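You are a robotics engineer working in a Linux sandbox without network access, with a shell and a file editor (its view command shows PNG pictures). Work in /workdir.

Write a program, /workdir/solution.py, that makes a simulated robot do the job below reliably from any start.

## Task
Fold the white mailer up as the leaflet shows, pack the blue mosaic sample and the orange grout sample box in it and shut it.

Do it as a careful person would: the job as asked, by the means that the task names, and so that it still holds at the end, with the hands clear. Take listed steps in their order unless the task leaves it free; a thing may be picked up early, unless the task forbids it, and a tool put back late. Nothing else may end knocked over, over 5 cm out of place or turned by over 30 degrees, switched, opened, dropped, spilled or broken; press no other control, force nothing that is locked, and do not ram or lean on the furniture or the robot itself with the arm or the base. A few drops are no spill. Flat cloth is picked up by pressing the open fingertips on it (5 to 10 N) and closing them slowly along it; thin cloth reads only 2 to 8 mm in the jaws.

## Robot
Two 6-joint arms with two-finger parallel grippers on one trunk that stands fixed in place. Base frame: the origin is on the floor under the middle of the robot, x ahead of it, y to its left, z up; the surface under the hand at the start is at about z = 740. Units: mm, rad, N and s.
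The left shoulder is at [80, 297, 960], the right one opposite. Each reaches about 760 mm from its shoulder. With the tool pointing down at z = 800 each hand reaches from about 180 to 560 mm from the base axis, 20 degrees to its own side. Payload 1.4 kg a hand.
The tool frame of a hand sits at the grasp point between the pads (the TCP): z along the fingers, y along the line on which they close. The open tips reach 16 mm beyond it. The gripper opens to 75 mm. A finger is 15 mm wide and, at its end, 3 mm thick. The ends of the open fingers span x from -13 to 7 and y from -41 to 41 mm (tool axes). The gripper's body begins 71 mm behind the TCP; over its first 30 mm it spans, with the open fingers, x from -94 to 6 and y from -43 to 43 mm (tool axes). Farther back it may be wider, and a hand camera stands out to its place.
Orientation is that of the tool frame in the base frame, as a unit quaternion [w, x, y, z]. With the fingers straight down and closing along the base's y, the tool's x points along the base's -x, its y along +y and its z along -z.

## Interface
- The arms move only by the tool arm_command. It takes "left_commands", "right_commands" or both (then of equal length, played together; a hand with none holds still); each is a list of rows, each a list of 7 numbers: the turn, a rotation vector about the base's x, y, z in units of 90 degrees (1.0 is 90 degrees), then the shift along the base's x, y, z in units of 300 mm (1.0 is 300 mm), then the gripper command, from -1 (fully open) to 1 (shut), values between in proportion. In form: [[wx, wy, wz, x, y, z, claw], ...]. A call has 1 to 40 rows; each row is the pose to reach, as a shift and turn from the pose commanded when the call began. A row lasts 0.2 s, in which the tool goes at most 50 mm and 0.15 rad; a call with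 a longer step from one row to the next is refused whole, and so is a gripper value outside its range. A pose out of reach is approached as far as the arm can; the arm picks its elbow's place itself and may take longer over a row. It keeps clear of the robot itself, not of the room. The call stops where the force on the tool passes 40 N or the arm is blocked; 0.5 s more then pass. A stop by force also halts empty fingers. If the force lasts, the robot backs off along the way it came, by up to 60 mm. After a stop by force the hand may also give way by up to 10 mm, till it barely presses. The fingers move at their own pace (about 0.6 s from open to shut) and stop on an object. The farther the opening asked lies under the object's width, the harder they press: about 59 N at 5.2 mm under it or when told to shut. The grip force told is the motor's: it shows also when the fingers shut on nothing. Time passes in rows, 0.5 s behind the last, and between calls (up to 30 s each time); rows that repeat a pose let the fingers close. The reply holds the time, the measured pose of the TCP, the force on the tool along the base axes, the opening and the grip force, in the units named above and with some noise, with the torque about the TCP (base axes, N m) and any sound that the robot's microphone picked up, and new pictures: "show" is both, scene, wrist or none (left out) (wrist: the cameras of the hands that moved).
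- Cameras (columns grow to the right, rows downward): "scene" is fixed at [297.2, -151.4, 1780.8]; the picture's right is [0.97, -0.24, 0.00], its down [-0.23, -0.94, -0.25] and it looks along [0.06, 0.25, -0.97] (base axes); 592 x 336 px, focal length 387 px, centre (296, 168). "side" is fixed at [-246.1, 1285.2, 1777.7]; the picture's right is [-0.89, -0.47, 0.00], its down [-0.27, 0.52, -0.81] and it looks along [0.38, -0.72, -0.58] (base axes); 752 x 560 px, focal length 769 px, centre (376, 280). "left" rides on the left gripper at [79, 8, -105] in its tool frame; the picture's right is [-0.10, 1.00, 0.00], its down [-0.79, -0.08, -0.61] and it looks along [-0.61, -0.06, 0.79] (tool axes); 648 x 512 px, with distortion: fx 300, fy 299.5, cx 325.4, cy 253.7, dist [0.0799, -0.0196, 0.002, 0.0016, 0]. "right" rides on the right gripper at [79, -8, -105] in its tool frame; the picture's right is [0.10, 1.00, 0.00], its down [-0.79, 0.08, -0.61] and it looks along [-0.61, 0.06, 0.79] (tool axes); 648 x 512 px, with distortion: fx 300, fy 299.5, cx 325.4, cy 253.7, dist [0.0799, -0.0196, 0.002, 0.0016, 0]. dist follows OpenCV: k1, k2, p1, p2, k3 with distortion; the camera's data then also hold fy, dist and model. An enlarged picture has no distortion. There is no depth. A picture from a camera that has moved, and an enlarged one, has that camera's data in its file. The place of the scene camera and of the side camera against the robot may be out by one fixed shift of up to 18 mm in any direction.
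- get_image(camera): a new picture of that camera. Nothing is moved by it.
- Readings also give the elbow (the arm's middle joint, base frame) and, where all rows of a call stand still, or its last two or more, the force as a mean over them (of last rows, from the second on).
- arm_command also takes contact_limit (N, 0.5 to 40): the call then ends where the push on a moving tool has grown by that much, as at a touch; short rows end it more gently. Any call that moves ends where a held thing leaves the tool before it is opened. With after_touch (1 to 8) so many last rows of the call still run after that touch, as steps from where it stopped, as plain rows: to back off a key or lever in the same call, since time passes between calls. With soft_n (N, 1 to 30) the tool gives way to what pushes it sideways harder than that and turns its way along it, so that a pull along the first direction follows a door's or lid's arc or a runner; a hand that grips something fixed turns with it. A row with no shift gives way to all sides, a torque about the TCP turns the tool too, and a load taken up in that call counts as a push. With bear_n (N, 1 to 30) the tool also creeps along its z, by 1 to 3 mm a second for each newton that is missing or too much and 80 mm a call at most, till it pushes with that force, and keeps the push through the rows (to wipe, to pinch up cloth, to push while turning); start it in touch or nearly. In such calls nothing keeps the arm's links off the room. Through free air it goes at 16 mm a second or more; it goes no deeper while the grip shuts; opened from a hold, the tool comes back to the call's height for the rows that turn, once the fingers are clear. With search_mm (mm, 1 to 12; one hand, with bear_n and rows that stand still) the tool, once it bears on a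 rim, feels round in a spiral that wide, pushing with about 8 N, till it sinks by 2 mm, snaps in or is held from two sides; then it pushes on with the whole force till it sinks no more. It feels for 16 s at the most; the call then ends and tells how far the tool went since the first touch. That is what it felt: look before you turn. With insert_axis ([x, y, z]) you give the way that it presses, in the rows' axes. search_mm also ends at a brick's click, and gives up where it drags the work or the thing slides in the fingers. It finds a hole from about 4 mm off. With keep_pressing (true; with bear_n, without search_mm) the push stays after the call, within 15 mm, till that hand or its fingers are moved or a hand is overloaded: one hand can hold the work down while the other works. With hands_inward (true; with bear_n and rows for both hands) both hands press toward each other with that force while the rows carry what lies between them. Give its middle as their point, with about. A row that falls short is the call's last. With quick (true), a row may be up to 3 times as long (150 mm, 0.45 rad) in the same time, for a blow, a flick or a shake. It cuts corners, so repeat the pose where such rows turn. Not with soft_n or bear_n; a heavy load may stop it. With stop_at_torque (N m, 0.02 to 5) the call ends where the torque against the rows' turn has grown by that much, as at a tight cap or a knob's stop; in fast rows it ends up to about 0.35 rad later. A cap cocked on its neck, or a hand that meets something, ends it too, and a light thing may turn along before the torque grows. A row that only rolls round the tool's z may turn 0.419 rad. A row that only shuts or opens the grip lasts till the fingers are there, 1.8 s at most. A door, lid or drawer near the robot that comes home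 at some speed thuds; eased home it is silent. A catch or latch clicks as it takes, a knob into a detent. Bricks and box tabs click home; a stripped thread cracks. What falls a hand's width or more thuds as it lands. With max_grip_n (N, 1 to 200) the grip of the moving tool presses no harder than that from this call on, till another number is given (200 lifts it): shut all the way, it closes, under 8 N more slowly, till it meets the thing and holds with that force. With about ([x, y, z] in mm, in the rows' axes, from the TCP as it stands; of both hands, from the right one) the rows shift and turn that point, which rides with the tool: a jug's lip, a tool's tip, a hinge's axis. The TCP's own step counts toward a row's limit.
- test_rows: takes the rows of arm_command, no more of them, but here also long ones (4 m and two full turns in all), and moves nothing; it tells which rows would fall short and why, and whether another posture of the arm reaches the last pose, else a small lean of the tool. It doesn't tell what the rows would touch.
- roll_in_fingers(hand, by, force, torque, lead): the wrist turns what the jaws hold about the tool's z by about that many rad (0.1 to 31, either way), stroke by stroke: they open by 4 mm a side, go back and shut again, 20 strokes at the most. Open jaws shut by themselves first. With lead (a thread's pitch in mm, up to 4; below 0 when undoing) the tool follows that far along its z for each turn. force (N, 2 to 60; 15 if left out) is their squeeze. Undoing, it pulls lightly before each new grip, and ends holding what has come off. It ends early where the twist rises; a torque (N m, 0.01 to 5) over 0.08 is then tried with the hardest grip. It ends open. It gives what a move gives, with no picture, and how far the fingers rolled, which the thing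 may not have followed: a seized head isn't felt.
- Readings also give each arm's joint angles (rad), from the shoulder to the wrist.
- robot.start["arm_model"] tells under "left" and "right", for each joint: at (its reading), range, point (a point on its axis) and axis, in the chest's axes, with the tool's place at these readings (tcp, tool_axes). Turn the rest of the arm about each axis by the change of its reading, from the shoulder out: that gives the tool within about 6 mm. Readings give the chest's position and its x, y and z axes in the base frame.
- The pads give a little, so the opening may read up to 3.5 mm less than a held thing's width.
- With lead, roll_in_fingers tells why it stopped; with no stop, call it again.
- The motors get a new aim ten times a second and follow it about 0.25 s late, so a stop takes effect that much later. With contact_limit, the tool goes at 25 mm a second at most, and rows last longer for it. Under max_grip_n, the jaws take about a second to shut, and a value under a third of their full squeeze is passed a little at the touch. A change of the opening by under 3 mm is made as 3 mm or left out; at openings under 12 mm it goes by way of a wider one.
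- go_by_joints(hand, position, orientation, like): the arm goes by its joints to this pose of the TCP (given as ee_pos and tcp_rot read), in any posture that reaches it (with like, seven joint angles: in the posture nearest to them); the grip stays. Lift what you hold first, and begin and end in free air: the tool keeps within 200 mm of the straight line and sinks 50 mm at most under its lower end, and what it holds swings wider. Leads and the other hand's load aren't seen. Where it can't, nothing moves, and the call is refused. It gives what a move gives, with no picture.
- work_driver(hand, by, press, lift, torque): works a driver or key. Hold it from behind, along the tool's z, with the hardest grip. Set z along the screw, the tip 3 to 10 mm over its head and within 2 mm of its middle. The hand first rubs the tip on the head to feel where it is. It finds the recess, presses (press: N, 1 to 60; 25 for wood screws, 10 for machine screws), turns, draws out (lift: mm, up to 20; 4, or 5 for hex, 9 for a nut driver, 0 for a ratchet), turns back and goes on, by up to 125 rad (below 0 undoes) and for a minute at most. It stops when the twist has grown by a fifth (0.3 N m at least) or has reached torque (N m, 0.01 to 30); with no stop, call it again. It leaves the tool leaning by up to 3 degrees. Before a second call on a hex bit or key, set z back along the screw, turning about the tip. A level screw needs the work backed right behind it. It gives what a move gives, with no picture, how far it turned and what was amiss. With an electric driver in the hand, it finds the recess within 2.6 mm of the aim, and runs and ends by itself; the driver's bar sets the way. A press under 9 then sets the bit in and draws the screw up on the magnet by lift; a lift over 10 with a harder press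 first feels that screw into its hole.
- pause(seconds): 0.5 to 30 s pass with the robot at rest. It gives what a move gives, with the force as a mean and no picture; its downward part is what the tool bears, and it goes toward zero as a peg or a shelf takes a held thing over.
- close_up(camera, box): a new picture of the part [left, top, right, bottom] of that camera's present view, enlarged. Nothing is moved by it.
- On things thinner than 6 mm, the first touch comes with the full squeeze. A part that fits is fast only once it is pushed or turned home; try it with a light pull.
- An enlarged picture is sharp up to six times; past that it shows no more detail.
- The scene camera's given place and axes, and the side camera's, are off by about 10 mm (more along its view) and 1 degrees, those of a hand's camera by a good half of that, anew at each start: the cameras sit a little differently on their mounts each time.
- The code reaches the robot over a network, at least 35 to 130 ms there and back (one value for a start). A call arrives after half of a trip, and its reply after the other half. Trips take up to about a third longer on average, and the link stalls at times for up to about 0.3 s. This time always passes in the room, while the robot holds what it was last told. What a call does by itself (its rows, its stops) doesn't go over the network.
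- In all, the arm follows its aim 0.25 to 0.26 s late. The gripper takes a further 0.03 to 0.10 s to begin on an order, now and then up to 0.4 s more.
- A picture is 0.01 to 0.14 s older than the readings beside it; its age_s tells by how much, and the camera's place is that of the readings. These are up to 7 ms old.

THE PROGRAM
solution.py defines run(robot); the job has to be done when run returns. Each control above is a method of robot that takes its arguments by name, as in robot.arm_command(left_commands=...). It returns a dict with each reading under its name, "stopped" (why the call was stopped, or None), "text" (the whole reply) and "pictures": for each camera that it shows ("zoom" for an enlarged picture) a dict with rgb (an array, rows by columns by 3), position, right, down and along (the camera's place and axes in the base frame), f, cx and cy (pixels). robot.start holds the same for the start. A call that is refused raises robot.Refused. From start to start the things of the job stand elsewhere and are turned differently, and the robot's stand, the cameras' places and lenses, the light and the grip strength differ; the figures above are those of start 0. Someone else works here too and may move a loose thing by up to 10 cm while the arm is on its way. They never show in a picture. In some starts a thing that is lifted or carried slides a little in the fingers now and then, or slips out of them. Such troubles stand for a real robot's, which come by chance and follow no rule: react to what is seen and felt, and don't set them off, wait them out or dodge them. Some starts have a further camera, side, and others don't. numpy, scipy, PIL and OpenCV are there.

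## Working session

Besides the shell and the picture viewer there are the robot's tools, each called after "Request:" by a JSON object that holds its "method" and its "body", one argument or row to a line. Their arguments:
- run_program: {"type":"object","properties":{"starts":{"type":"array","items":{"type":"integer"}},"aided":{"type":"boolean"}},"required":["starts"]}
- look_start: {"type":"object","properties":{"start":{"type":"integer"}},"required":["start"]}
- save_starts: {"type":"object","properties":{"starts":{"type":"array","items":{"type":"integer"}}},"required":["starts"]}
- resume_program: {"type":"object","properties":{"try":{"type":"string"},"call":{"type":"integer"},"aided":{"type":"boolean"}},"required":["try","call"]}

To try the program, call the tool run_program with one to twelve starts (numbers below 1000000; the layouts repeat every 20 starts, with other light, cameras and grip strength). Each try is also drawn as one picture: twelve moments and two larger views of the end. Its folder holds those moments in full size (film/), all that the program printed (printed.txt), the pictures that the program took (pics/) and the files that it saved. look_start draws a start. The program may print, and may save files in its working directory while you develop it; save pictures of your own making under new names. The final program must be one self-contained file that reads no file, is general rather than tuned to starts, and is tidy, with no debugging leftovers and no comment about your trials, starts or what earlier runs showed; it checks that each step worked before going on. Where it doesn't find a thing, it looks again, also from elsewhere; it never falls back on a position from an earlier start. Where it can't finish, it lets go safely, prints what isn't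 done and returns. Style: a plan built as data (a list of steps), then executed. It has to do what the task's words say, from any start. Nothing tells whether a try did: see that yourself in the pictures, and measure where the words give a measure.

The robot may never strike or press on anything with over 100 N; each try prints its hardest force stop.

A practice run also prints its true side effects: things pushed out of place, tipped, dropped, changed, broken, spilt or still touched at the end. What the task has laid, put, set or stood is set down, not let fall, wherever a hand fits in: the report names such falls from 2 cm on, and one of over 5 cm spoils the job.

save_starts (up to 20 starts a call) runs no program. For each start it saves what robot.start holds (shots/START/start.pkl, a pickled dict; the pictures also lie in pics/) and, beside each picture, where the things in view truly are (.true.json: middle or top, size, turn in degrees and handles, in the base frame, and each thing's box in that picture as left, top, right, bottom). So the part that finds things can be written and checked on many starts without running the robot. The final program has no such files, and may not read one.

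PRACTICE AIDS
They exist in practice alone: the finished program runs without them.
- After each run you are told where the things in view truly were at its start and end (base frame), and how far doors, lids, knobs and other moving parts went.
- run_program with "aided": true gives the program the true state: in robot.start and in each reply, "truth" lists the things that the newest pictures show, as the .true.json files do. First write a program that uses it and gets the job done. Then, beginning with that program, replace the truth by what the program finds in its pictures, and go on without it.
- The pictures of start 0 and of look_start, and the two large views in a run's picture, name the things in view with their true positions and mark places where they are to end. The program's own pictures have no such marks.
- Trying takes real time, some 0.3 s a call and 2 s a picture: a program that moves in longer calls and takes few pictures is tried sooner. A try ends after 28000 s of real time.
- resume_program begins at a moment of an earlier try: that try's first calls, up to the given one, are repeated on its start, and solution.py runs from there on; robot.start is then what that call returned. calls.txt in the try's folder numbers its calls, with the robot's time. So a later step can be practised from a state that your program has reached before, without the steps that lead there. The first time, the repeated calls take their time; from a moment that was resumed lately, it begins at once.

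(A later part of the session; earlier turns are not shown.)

```bash
cd /workdir/dev; ls; wc -l core.py vis.py rig.py calib.py box.py see.py job.py eyes.py folds.py close.py plan.py head.py; cat final.sh mk3.sh
```

```text
apx.py
bak
bak15
box.py
cal.py
calib.py
close.py
core.py
dev2.py
dev3.py
dp.py
draw.py
dry2.py
dry3.py
ev.py
eyes.py
final.sh
folds.py
head.py
job.py
last.sh
lg.sh
mk2.sh
mk3.sh
mock.py
mont.py
o.sh
oc.sh
old
ortho.py
ov.sh
palm.py
pl.py
plan.py
plan0.py
rig.py
see.py
sv.py
vis.py
wr.py
x1.py
x2.py
x3.py
   128 core.py
    28 vis.py
   245 rig.py
   134 calib.py
   171 box.py
   331 see.py
   185 job.py
   200 eyes.py
   492 folds.py
   313 close.py
   102 plan.py
     1 head.py
  2330 total
#!/bin/bash
cd /workdir/dev; cat head.py core.py vis.py rig.py calib.py box.py see.py job.py eyes.py folds.py close.py plan.py | grep -v '#dev$' > /workdir/solution.py; python3 -m py_compile /workdir/solution.py
#!/bin/bash
# mk3.sh 'extra python line' [state.pkl]
cd /workdir/dev; cat core.py vis.py rig.py calib.py box.py see.py job.py eyes.py folds.py close.py plan.py dev3.py > /workdir/solution.py; echo "$1" >> /workdir/solution.py
if [ -n "$2" ]; then python3 -c "
import sys,base64,zlib,pickle
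b=open('$2','rb').read(); print('resume at call',pickle.loads(b)['n'],file=sys.stderr); print('STATE=%r'%base64.b64encode(zlib.compress(b)))" >> /workdir/solution.py; fi
python3 -m py_compile /workdir/solution.py
```

```bash
cd /workdir/dev; cat folds.py
```

```text
# ---------------------------------------------------------------- folding

FLIPS = (1, -1)
PIN = 12.0


def jaw(crease, roll, inner, gap):
    """The middle of the fingertips when the one on the crease's inner side stands at inner."""
    return inner + crease.ray(roll) * gap / 2


def pinch_ear(bench, side, wall):
    """Lifts the wall's ear off the table: one fingertip pins the card, the other bears on the ear's edge."""
    name, along, slant, top = "%s %s ear" % (side, wall), 90 * SIGN[wall], -2.5, 34
    hand, crease, behind = bench.hands[side], Crease(bench.mailer, name), (-3, -1.5, -4.5)[bench.attempt % 3]
    if bench.mailer.angles[name] > 9:
        return
    lean, flip = bench.choose(side, product((0, -10, 10, -20, 20), FLIPS), lambda lean, flip: [
        (jaw(crease, a, crease.at(along, -3, 0, 3), 66), crease.axes(a, lean, flip), 66, bench.mailer) for a in (slant, top)], PANELS)

    def stop(inner, roll, gap, jaws=None, pin=0.0, rest=0.0, pull=0.0):
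        half = crease.ray(roll) * gap / 2
        return inner + half, crease.axes(roll, lean, flip), jaws, wrench((-half, pin * DOWN), (half, rest * DOWN - pull * crease.out))

    def inner():
        return hand.pose()[0] - crease.ray(slant) * hand.gap / 2

    bench.approach(side, *stop(crease.at(along, behind, 0, 45), slant, 66)[:2], 66, max_grip_n=200)
    crease = Crease(bench.mailer, name)
    bench.go(side, stop(crease.at(along, behind, 0, 9), slant, 66))
    bench.settle(side, within=0.8)
    if not bench.touch(side, DOWN, 15, 4):
        raise Trouble("the blank was not felt")
    bench.go(side, stop(inner(), slant, 66, None, 22, 3))
    while hand.grip < 2 and hand.jaws > 55:
        bench.go(side, (None, None, hand.jaws - 3.2), rest=3)
    bench.go(side, (None, None, None, stop(inner(), slant, 62, None, 24, 2, 6)[3]))
    if hand.grip < 10:
        bench.go(side, (None, None, hand.jaws - 3.2), rest=3)
    bench.note("squeeze", side)  #dev
    pivot = inner()
    bench.go(side, *[stop(pivot, a, hand.gap, None, 22, -0.5, 6) for a in range(1, top + 1, 3)], turn=1.6)
    bench.note("rolled", side)  #dev
    bench.wait(3)
    bench.let_go(side, WIDE, 40 * crease.ray(top + 60))
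    bench.look({name: 17})
    if bench.mailer.angles[name] < 9:
        raise Trouble("the ear did not come up")


def raise_wall(bench, side, wall, top, place):
    """Takes the raised ear by its edges and turns the wall up with it; on the way the blank slides to place."""
    pinch_ear(bench, side, wall)
    hand, along, slant, start = bench.hands[side], 127 * SIGN[side], -3.0, bench.mailer
    now, far = max(0, start.angles[wall]), max(0, place[0] - start.place[0]) * (wall == "back")
    carry = 22 + far / 7
    share = [(slant, 0), (12, 0), (22, 0.3 if far > 40 else 0), (carry + 1, 1), (top, 1)]
    course = [(a, np.interp(a, *zip(*share))) for a in np.arange(slant, 22, 4)]
    course += [(np.interp(t, [s for _, s in share[2:4]], [22, carry + 1]), t) for t in np.linspace(share[2][1], 1, 8)]
    course += [(a, 1) for a in np.linspace(carry + 1, top, 8)[1:]]
    course = [(now + slant, 0)] + [(a, t) for a, t in course if a > now + slant + 1]

    def stage(roll, t):
        mailer = start.but({wall: roll - slant}, place=start.place + t * (place - start.place))
        return Crease(mailer, wall), mailer

    def poses(lean, flip):
        for roll, t in course[::-4] + course[:1]:
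            crease, mailer = stage(roll, t)
            yield crease.at(along, 33, roll - slant, 3), crease.axes(roll, lean, flip), 56, mailer

    lean, flip = bench.choose(side, product((0, 10, -10, 20, -20), FLIPS), poses,
                              (wall, "%s %s ear" % (side, wall), side + " outer", side + " wing"))
    crease = Crease(start, wall)
    bench.approach(side, crease.at(along, 32, now, 55), crease.axes(now + slant, lean, flip), 70)
    start, crease = bench.mailer, Crease(bench.mailer, wall)
    bench.go(side, (crease.at(along, 32, now, 9), crease.axes(now + slant, lean, flip)))
    bench.settle(side)
    if not bench.touch(side, -crease.ray(now + 90), 15, 4):
        raise Trouble("the blank was not felt")
    height = (hand.pose()[0] - crease.origin) @ crease.ray(now + 90)
    bench.go(side, (crease.at(along, 32.5, now, height), crease.axes(now + slant, lean, flip), 0, 3 * DOWN), rest=3, max_grip_n=50)
    bench.note("edge grip", side)  #dev
    if not 51 < hand.gap < 58.5:
        raise Trouble("the ear is not between the fingers")
    radius, height = ((hand.pose()[0] - crease.origin) @ crease.ray(now + a) for a in (0, 90))
    stops = []
    for roll, t in course[1:]:
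        crease, _ = stage(roll, t)
        stops.append((crease.at(along, radius, roll - slant, height), crease.axes(roll, lean, flip), None,
                      wrench((-30 * crease.ray(roll), (1.5 + 4 * max(0, roll - carry) / 40) * DOWN))))
    bench.go(side, *stops, step=8, turn=3)
    bench.settle(side, within=2)
    bench.note("raised", side)  #dev
    bench.mailer = stage(top, 1)[1]
    bench.look({wall: top + 2}, 12)
    if bench.mailer.angles[wall] < 0.8 * top:
        raise Trouble("the %s wall did not come up" % wall)


def stand_off(bench, side):
    """The hand lets go of what it may hold and backs off a little."""
    hand = bench.hands[side]
    if not hand.is_free():
        bench.let_go(side, min(hand.gap + 20, WIDE), 50 * unit(0.25 * UP - hand.pose()[1][:, 2]))
    bench.forget(side)


def pin_floor(bench, side):
    """Holds the floor down with the fingertips."""
    mailer = bench.mailer
    spot = mailer.at(-25, 10, CARD)
    option = bench.choose(side, product((-25, -15, -35), (15, 30), (180, 225)), lambda *option: [
        (spot, mailer.axes(*option), 0, mailer.but({"back": a})) for a in (mailer.angles["back"], 108)], ("floor",))
    bench.fly(side, spot + 40 * UP, mailer.axes(*option), 0)
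    bench.go(side, (spot + 5 * UP,), (spot, None, None, 15 * DOWN), step=20)


WING_GRIPS = [(-106, 103, -69), (-106, 96, -74), (-100, 112, -79), (-100, 103, -74), (-108, 110, -72), (-100, 100, -72)]


def bend_back_wall(bench, side):
    """Takes the lid by its wing and bends the back wall so far over that it stands upright by itself afterwards."""
    hand, helper, now = bench.hands[side], OTHER[side], bench.mailer.angles["back"]
    crease = Crease(bench.mailer, "back")
    along, radius, lean = bench.choose(side, WING_GRIPS, lambda along, radius, lean: [
        (crease.at(along, radius, a), crease.axes(a - 90, lean, -1), CARD, bench.mailer.but({"back": a})) for a in (now, 149)],
        ("lid", "right wing"), 14)
    tip, R = crease.at(along, radius, now), crease.axes(now - 90, lean, -1)
    bench.fly(side, tip - 62 * R[:, 2], R, 34)
    bench.go(side, (tip,), step=20)
    bench.settle(side)
    bench.go(side, (None, None, 0), rest=3, max_grip_n=200)
    bench.note("wing grip", side)  #dev
    if hand.gap < 1:
        raise Trouble("the wing is not between the fingers")
    along, *way = crease.locate(hand.pose()[0])
    radius = math.hypot(*way)
    stand_off(bench, helper)
    pin_floor(bench, helper)
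    bench.look({"back": now - 3}, 8)
    crease = Crease(bench.mailer, "back")

    def stop(angle, torque, lid=0):
        hinge, across = crease.at(-90, 63, angle), torque / 63
        tip = crease.at(along, 63, angle) + (radius - 63) * crease.ray(angle + lid)
        down = np.interp(angle, (70, 95, 110, 130, 150), (1, 6, 2 * across, 0.9 * across, 0.45 * across))
        return tip, crease.axes(angle + lid - 90, lean, -1), None, wrench((hinge - tip, across * crease.ray(angle + 90) - down * crease.ray(angle)))

    def bending(angle):
        return 1.75 * angle + 75 + 38 * max(0, angle - 136)

    def bend(*angles):
        bench.go(side, *[stop(a, bending(a)) for a in angles if a > min(now, 100)], step=10, turn=4)

    bend(62, 75, 90, 104)
    bench.let_go(helper, 0, bench.mailer.way(-50, 130, 60))
    bench.park(helper)
    bend(115, 127, 138)
    with suppress(Trouble):
        bend(144, *[149] * 28, 141)
    bench.truth("held", ["scene"])  #dev
    bench.go(side, *[stop(a, 4.4 * (a - 88), -5 * (a < 95)) for a in range(140, 89, -10)], step=10, turn=4)
    bench.note("back", side); bench.truth("", ["scene"])  #dev
    bench.let_go(side, 30, -62 * hand.pose()[1][:, 2])
    bench.mailer = bench.mailer.but({"left back ear": -18, "right back ear": -18})
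    bench.look({"back": 87, "lid": -2}, 6)
    if bench.mailer.angles["back"] < 79:
        raise Trouble("the back wall does not stay up")


def take_wall(bench, side, place=None):
    """Takes the front wall over by its faces and stands it upright, with the floor at place."""
    hand, mailer = bench.hands[side], bench.mailer
    crease, now = Crease(mailer, "front"), mailer.angles["front"]
    along, lean, flip = bench.choose(side, product((-68, -62), (-40, -30, -50), FLIPS), lambda along, lean, flip: [
        (crease.at(along, 36, a) - back * crease.axes(a - 90, lean, flip)[:, 2], crease.axes(a - 90, lean, flip), jaws, mailer.but({"front": a}))
        for a, jaws, back in [(now, 28, 0), (now, 28, 50), (90, CARD, 0)]], ("front", "right front ear"), 11)
    tip, R = crease.at(along, 36, now), crease.axes(now - 90, lean, flip)
    bench.fly(side, tip - 50 * R[:, 2], R, 28)
    bench.go(side, (tip,), step=20)
    bench.settle(side)
    bench.go(side, (None, None, 0), rest=3, max_grip_n=50)
    bench.note("face grip", side)  #dev
    if hand.gap < 1:
        raise Trouble("the front wall is not between the fingers")
    tip, R = hand.goal = hand.pose()
    now = crease.angle_of(R[:, 1] * np.sign(R[:, 1] @ crease.ray(now + 90))) - 90
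    shift = -(tip - crease.origin) @ crease.ray(now + 90) / sind(now)
    bench.mailer = mailer.but({"front": now}, place=mailer.place + shift * crease.out * (1, 1, 0))
    bench.carry(side, "front")
    bench.go(side, bench.holding(bench.mailer, 3))
    stand_off(bench, OTHER[side])
    bench.note("taken %.0f shift %.1f" % (now, shift), side)  #dev
    slide(bench, side, place or bench.mailer.place, 89)


def slide(bench, side, place, angle=None):
    """Slides the floor to place while the held front wall turns to that angle; then bears down so that the floor stays there."""
    hand = bench.hands[side]
    for tolerance in (12, 30):
        start = bench.feel()
        first = start.angles["front"]
        stages = [start.but({"front": first + t * ((angle or first) - first)}, place=start.place + t * (place - start.place)) for t in np.linspace(0, 1, 9)]
        bench.go(side, *[bench.holding(stage, 3) for stage in stages], step=12, turn=4)
        bench.settle(side, within=2)
        for _ in range(3):
            height = hand.pose()[0][2]
            hand.goal, hand.way = (hand.pose()[0], hand.goal[1]), np.zeros(6)
            bench.go(side, (None, None, None, bench.holding(stages[-1], PIN)[3]))
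            if hand.pose()[0][2] > height - 1.5:
                break
        hand.goal = hand.pose()[0], hand.goal[1]
        bench.note("pinned", side)  #dev
        if hand.gap < 1:
            break
        bench.look()
        if np.linalg.norm((bench.mailer.place - place) * (1, 1, 2)) < tolerance:
            return
    raise Trouble("the mailer did not slide along")


def tip_on(mailer, name, along, radius, R):
    """Where the shut fingertips stand when they touch the panel's outer face there."""
    crease, angle = Crease(mailer, name), mailer.angles[name]
    way, balls = crease.ray(angle + 90), fingers(0)
    balls = balls[balls[:, 2] > -5]
    return crease.at(along, radius, angle, -CARD / 2) - way * (balls[:, :3] @ R.T @ way + balls[:, 3]).max()


def folding(mailer, name, lever):
    """The force that folds the panel on, at that distance from its crease."""
    crease, angle = Crease(mailer, name), mailer.angles[name]
    return crease.ray(angle + 90) * crease.stiffness * (0.4 * max(angle, 0) + 17) / lever


EAR_LEANS = {"left back ear": {0: (-10, 32, 247), 105: (-15, 30, 247), 150: (-42, 30, 247)},
             "left front ear": {0: (12, 30, 265)},
             "right back ear": {0: (5, -58, 190), 105: (-45, -45, 135), 145: (-45, -30, 112)},
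             "right front ear": {0: (-25, -45, 270), 105: (0, -45, 247), 145: (0, -32, 228)}}


def fold_ear(bench, side, wall):
    """Pushes an ear in by its foot, so far that it springs back only to square."""
    mailer, name = bench.feel(), "%s %s ear" % (side, wall)
    first, leans = mailer.angles[name], EAR_LEANS[name]

    def stop(angle, *change):
        stage = mailer.but({name: angle})
        R = mailer.axes(*[np.interp(angle, list(leans), lean) + c for lean, c in zip(zip(*leans.values()), change)])
        height = np.interp(angle, (0, 95, 150), (17, 27, 14))
        return tip_on(stage, name, SIGN[wall] * (64 + height), 42, R), R, 0, folding(stage, name, 42), stage

    def entry(*change):
        tip, R = stop(first, *change)[:2]
        tip = tip - 11 * Crease(mailer, name).ray(first + 90)
        return tip - 50 * R[:, 2], tip, R

    angles = [first + 10] + [a for a in (35, 60, 85, 105, 122, 138, 150, 155) if a > first + 15]
    change = bench.choose(side, product((0, 7, -7), (0, 7, -7), (0, 12, -12)), lambda *change: [
        (tip, R, 0, stage) for tip, R, _, _, stage in (stop(a, *change) for a in angles[::-1])]
        + [(tip, entry(*change)[2], 0, mailer) for tip in entry(*change)[:2]], (name,), 14)
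    above, behind, R = entry(*change)
    bench.fly(side, above, R, 0)
    bench.go(side, (behind,), step=20, rest=0)
    bench.track(side, [stop(a, *change)[:4] for a in angles], 2, step=12)
    bench.truth("ear", ["scene"])  #dev
    bench.wait(5)
    bench.go(side, *[(*stop(a, *change)[:3], NO_PUSH) for a in (135, 115, 95)], step=12, rest=0)
    bench.let_go(side, 0, -75 * stop(95, *change)[1][:, 2])
    leaning = {"back": 82} if name == "left back ear" else {}
    bench.look({name: 91, **leaning}, rivals=[{name: first, **leaning}])
    if bench.mailer.angles[name] < 72:
        raise Trouble("the %s does not stay in" % name)


def stand_back_wall(bench, side):
    """Presses the folded back ear down by its top edge, which draws the back wall upright."""
    name, mailer = side + " back ear", bench.feel()
    first, last = (Crease(mailer.but({"back": a}), name).at(123, 28, mailer.angles[name]) for a in (mailer.angles["back"], 93))
    R = mailer.axes(*bench.choose(side, product((-20, -27), (0, 8), (270, 260)), lambda *option: [
        (last, mailer.axes(*option), 0, mailer.but({"back": 93}))], (name,), 14))
    bench.fly(side, first + 25 * UP, R, 0)
    bench.go(side, (first + 4 * UP,), step=20)
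    bench.settle(side)
    bench.go(side, (first, None, None, DOWN), (last, None, None, mailer.way(-1.2, 0, -3)), step=4, rest=2)
    bench.note("stood", side); bench.truth("stood", ["scene"])  #dev
    bench.let_go(side, 0, mailer.way(-12, 0, 40))
    bench.look({"back": 89})
    if bench.mailer.angles["back"] < 79:
        raise Trouble("the back wall does not stand upright")


def roll_side(bench, side):
    """Gets under the tilted side and sweeps it up; then one finger backs the outer wall and the other rolls the inner wall in.

    A side that was rolled before and has sprung open is taken between the fingers at once."""
    holder, s = OTHER[side], SIGN[side]
    parts = outer, top, inner, *_ = [side + " " + name for name in ("outer", "top", "inner", "front ear", "back ear")]
    risen, curled = bench.mailer.angles[outer], min(bench.mailer.angles[top] + bench.mailer.angles[inner], 150)
    sprung = risen > 30 and curled > 75

    def stop(rise, curl, along, lean, flip):
        share = np.interp(curl, (0, 24, 111, 158, 180), (0, 12, 99, 99, 67))
        stage = bench.mailer.but({outer: rise, top: share, inner: curl - share}, tilt=0)
        crease = Crease(stage, outer)
        upper = Crease(stage, inner).at(along, np.interp(curl, (100, 150), (41, 47)), curl - share, -3.5)
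        if curl < 50:
            roll, gap, backing = -56, np.interp(rise, (30, 80), (0, 70)), 0
            force = unit(folding(stage, inner, 1)) * np.linalg.norm(folding(stage, outer, 100))
        else:
            out, up = ((upper - crease.origin) @ crease.ray(a) for a in (rise - 90, rise))
            roll = np.interp(curl, (125, 155, 180), (0, 9, 5)) - math.degrees(math.atan2(max(0, up - 38), 3 - out))
            gap = (3 - out) / cosd(roll) + max(0, sind(roll)) * (64 - up) - CARD
            force = unit(folding(stage, inner, 1)) * np.interp(curl, (50, 110, 160), (1.8, 3.3, 3.8))
            roll, backing = roll + rise - 90, np.interp(curl, (50, 140), (1.5, 3.5))
        half = crease.ray(roll) * (gap + CARD) / 2
        push = wrench((-half, force), (half, -backing * crease.ray(rise - 90)))
        return upper + half, crease.axes(roll, lean, flip), gap, push, stage

    def entry(along, lean, flip):
        if sprung:
            tip, R, gap, _, _ = stop(risen, curled, along, lean, flip)
            return [(tip - back * R[:, 2], R, min(gap + 20, WIDE)) for back in (60, 0)]
        return [(Crease(flat, outer).at(along, out, 0, up), Crease(flat, outer).axes(-56, lean, flip), 0)
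                for out, up in ((160, 60), (140, 37), (99, 35))]

    course = [(rise, curled if sprung else 0.3 * rise) for rise in (28, 41, 54, 66, 78, 90) if rise > risen or rise == 90]
    course += [(90, curl) for curl in (40, 55, 70, 85, 100, 115, 130, 145, 158) if curl > course[-1][1]]
    flat, tilt = bench.feel(), 0 if risen > 20 else 13 * s
    bench.go(holder, bench.holding(flat), bench.holding(flat.but(tilt=tilt)), step=5, turn=2)
    bench.settle(holder)
    flat = bench.feel()
    option = bench.choose(side, product((-8, -2), (-29, -33, -36), (s,)), lambda *option: [(*pose, flat) for pose in entry(*option)] + [
        (tip, R, gap, stage) for tip, R, gap, _, stage in (stop(*key, *option) for key in course[::-2])], parts, 14)
    bench.mailer = flat.but(tilt=tilt)
    bench.fly(side, *entry(*option)[0])
    bench.go(side, *entry(*option)[1:], step=12, rest=0)
    bench.truth("under", ["scene"])  #dev
    bench.mailer = flat
    bench.move({holder: [bench.holding(flat), bench.holding(flat, PIN)], side: [(None, None, None, UP)]}, step=5, turn=2)
    bench.feel()
    bench.track(side, [stop(*key, *option)[:4] for key in course], 2, step=12)
    tip, R, _, _, stage = stop(90, 180, *option)
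    bench.mailer = stage.but({top: 69, inner: 111})
    bench.go(side, (tip, R, 0, NO_PUSH), step=20, rest=5, max_grip_n=20)
    clamp(bench, side, (200, 200), 11.5)


def clamp(bench, side, forces, width):
    """Squeezes the rolled wall, harder each time, till its foot has slid home."""
    for force in forces:
        bench.go(side, (None, None, 0), rest=6, max_grip_n=force)
        bench.note("clamp %d" % force, side); bench.truth("", ["scene"])  #dev
        if 5 < bench.hands[side].gap < width:
            return
    raise Trouble("the %s inner wall is not down" % side)


def seat_side(bench, side):
    """Presses the rolled wall down with the palm, while the jaws keep its tabs over their slots, till both tabs have clicked."""
    hand = bench.hands[side]
    crease = Crease(bench.mailer, side + " outer")

    def stop(along, height, lean=-47, force=0, jaws=None):
        push = wrench((48 * UP - 62 * crease.along, force * (DOWN + 0.25 * crease.along)))
        return crease.at(along, crease.locate(hand.pose()[0])[1], 0, height), crease.axes(0, lean, SIGN[side]), jaws, push

    def press(force, jaws=None):
        along, _, height = crease.locate(hand.pose()[0])
        bench.go(side, stop(np.clip(along, 18, 26), np.clip(height, 16, 22) - 1, -47, force, jaws), step=10, turn=4, rest=2)
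        bench.note("press %d" % force, side); bench.truth("", ["scene"])  #dev

    def seat():
        bench.go(side, (None, None, 15, NO_PUSH), max_grip_n=200)
        bench.track(side, [stop(8, 28, -37), stop(17, 30, -44), stop(22, 28)], 4, step=10, turn=4)
        bench.note("over", side)  #dev
        bench.go(side, stop(22, 19, -47, 5), step=3, rest=2)
        bench.note("palm", side); bench.truth("", ["scene"])  #dev
        if bench.clicks < 2:
            press(1)
            clamp(bench, side, (6, 20, 200), 10.5)
            for force in (10, 15, 20):
                press(force)
        for force in (19, 23, 26, 29):
            if bench.clicks < 2 or force < 25:
                press(force, 16)
        press(1)
        return bench.clicks >= 2

    for _ in range(4):
        with suppress(Halt):
            if seat():
                bench.mailer = bench.mailer.but({"front": 89, "back": 89, side + " top": 90, side + " inner": 90,
                                                 side + " front ear": 90, side + " back ear": 90})
                return
    raise Trouble("the %s tabs do not click" % side)


def note_side_grip(bench, side):
    """The jaws have squared that side wall; their readings tell where the mailer is."""
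    bench.anchor(side)
    tip, R = bench.hands[side].goal
    across = R[:, 1] * np.sign(R[:, 1] @ bench.mailer.way(0, 1, 0))
    heading = math.degrees(math.atan2(-across[0], across[1]))
    foot = rz(heading) @ vec(bench.mailer.locate(tip)[0], SIGN[side] * 99.6, 0)
    bench.mailer = bench.mailer.but(place=(*(tip - foot)[:2], heading))
    bench.carry(side, side + " outer")
    bench.note("holds", side); bench.truth("holds", ["scene"])  #dev


def straddle(bench, side):
    """Brings the open jaws down over a standing side wall; the wrist leans away from the lid."""
    def pose(lean, back):
        crease = Crease(bench.mailer, side + " outer")
        R = crease.axes(0, lean, SIGN[side])
        return crease.at(-3, -3.4, 0, 29) - back * R[:, 2], R, 36

    lean, = bench.choose(side, product((-32, -26, -18, -8)), lambda lean: [(*pose(lean, back), bench.mailer) for back in (0, 60)],
                         [side + " " + name for name in ("outer", "top", "inner", "front ear", "back ear")], 3)
    bench.approach(side, *pose(lean, 60))
    bench.go(side, pose(lean, 0), step=15)
    bench.settle(side)


def grip_side(bench, side):
    bench.go(side, (None, None, 0), rest=4, max_grip_n=200)
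    if not 5 < bench.hands[side].gap < 13:
        raise Trouble("the %s wall is not between the fingers" % side)


def take_side(bench, side):
    """Takes a finished side wall from above."""
    straddle(bench, side)
    grip_side(bench, side)
    note_side_grip(bench, side)


def fold_side(bench, side):
    """Folds a side wall up and over its ears and locks it; the hand stays astride it."""
    parts = [side + " " + name for name in ("outer", "top", "inner")]
    if not bench.attempt:
        bench.clicks = 0
    elif bench.clicks < 2:
        upright, *rivals = (dict(zip(parts, angles)) for angles in ((90, 70, 110), (52, 55, 64), (40, 55, 90), (40, 8, 15), (3, 2, 2)))
        for visits in ((1, 1), (0, 2)):
            bench.look(upright, 4, visits, rivals)
    if bench.mailer.angles[parts[0]] > 80:
        bench.mailer = bench.mailer.but(zip(parts, (90, 80, 100)))
        straddle(bench, side)
    else:
        roll_side(bench, side)
    seat_side(bench, side)


def shift_grip(bench, side, lean, height):
    """Grips the side wall that the jaws stand astride anew, with the wrist leaning away from the lid by that much."""
    hand, crease = bench.hands[side], Crease(bench.mailer, side + " outer")
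    across = crease.locate(hand.pose()[0])[1]
    bench.go(side, (*hand.pose(), None, NO_PUSH), (None, None, 26), max_grip_n=200)
    bench.go(side, (crease.at(-4, across, 0, height), crease.axes(0, lean, SIGN[side])), step=10, turn=4)
    bench.settle(side, within=2)
    grip_side(bench, side)


def hold_side(bench, side):
    """Leaves the mailer to the hand that has just folded that side; the other hand lets go."""
    if bench.attempt:
        straddle(bench, side)
    else:
        bench.look(visits=(0, 0))
    shift_grip(bench, side, -28, 25)
    release(bench, OTHER[side])
    note_side_grip(bench, side)


def lean_back(bench, side):
    """Holds the side wall so that the wrist is clear of the tuck flap's way."""
    shift_grip(bench, side, -38, 34)
    note_side_grip(bench, side)
    slide(bench, side, bench.mailer.place)


def release(bench, side):
    """Lets go of a wall and takes the hand out of the way."""
    hand = bench.hands[side]
    if not bench.is_parked(side):
        bench.go(side, (*hand.pose(), None, NO_PUSH), rest=0, max_grip_n=200)
        bench.let_go(side, 28, 80 * unit(0.7 * UP - hand.pose()[1][:, 2]))
    bench.forget(side)
```

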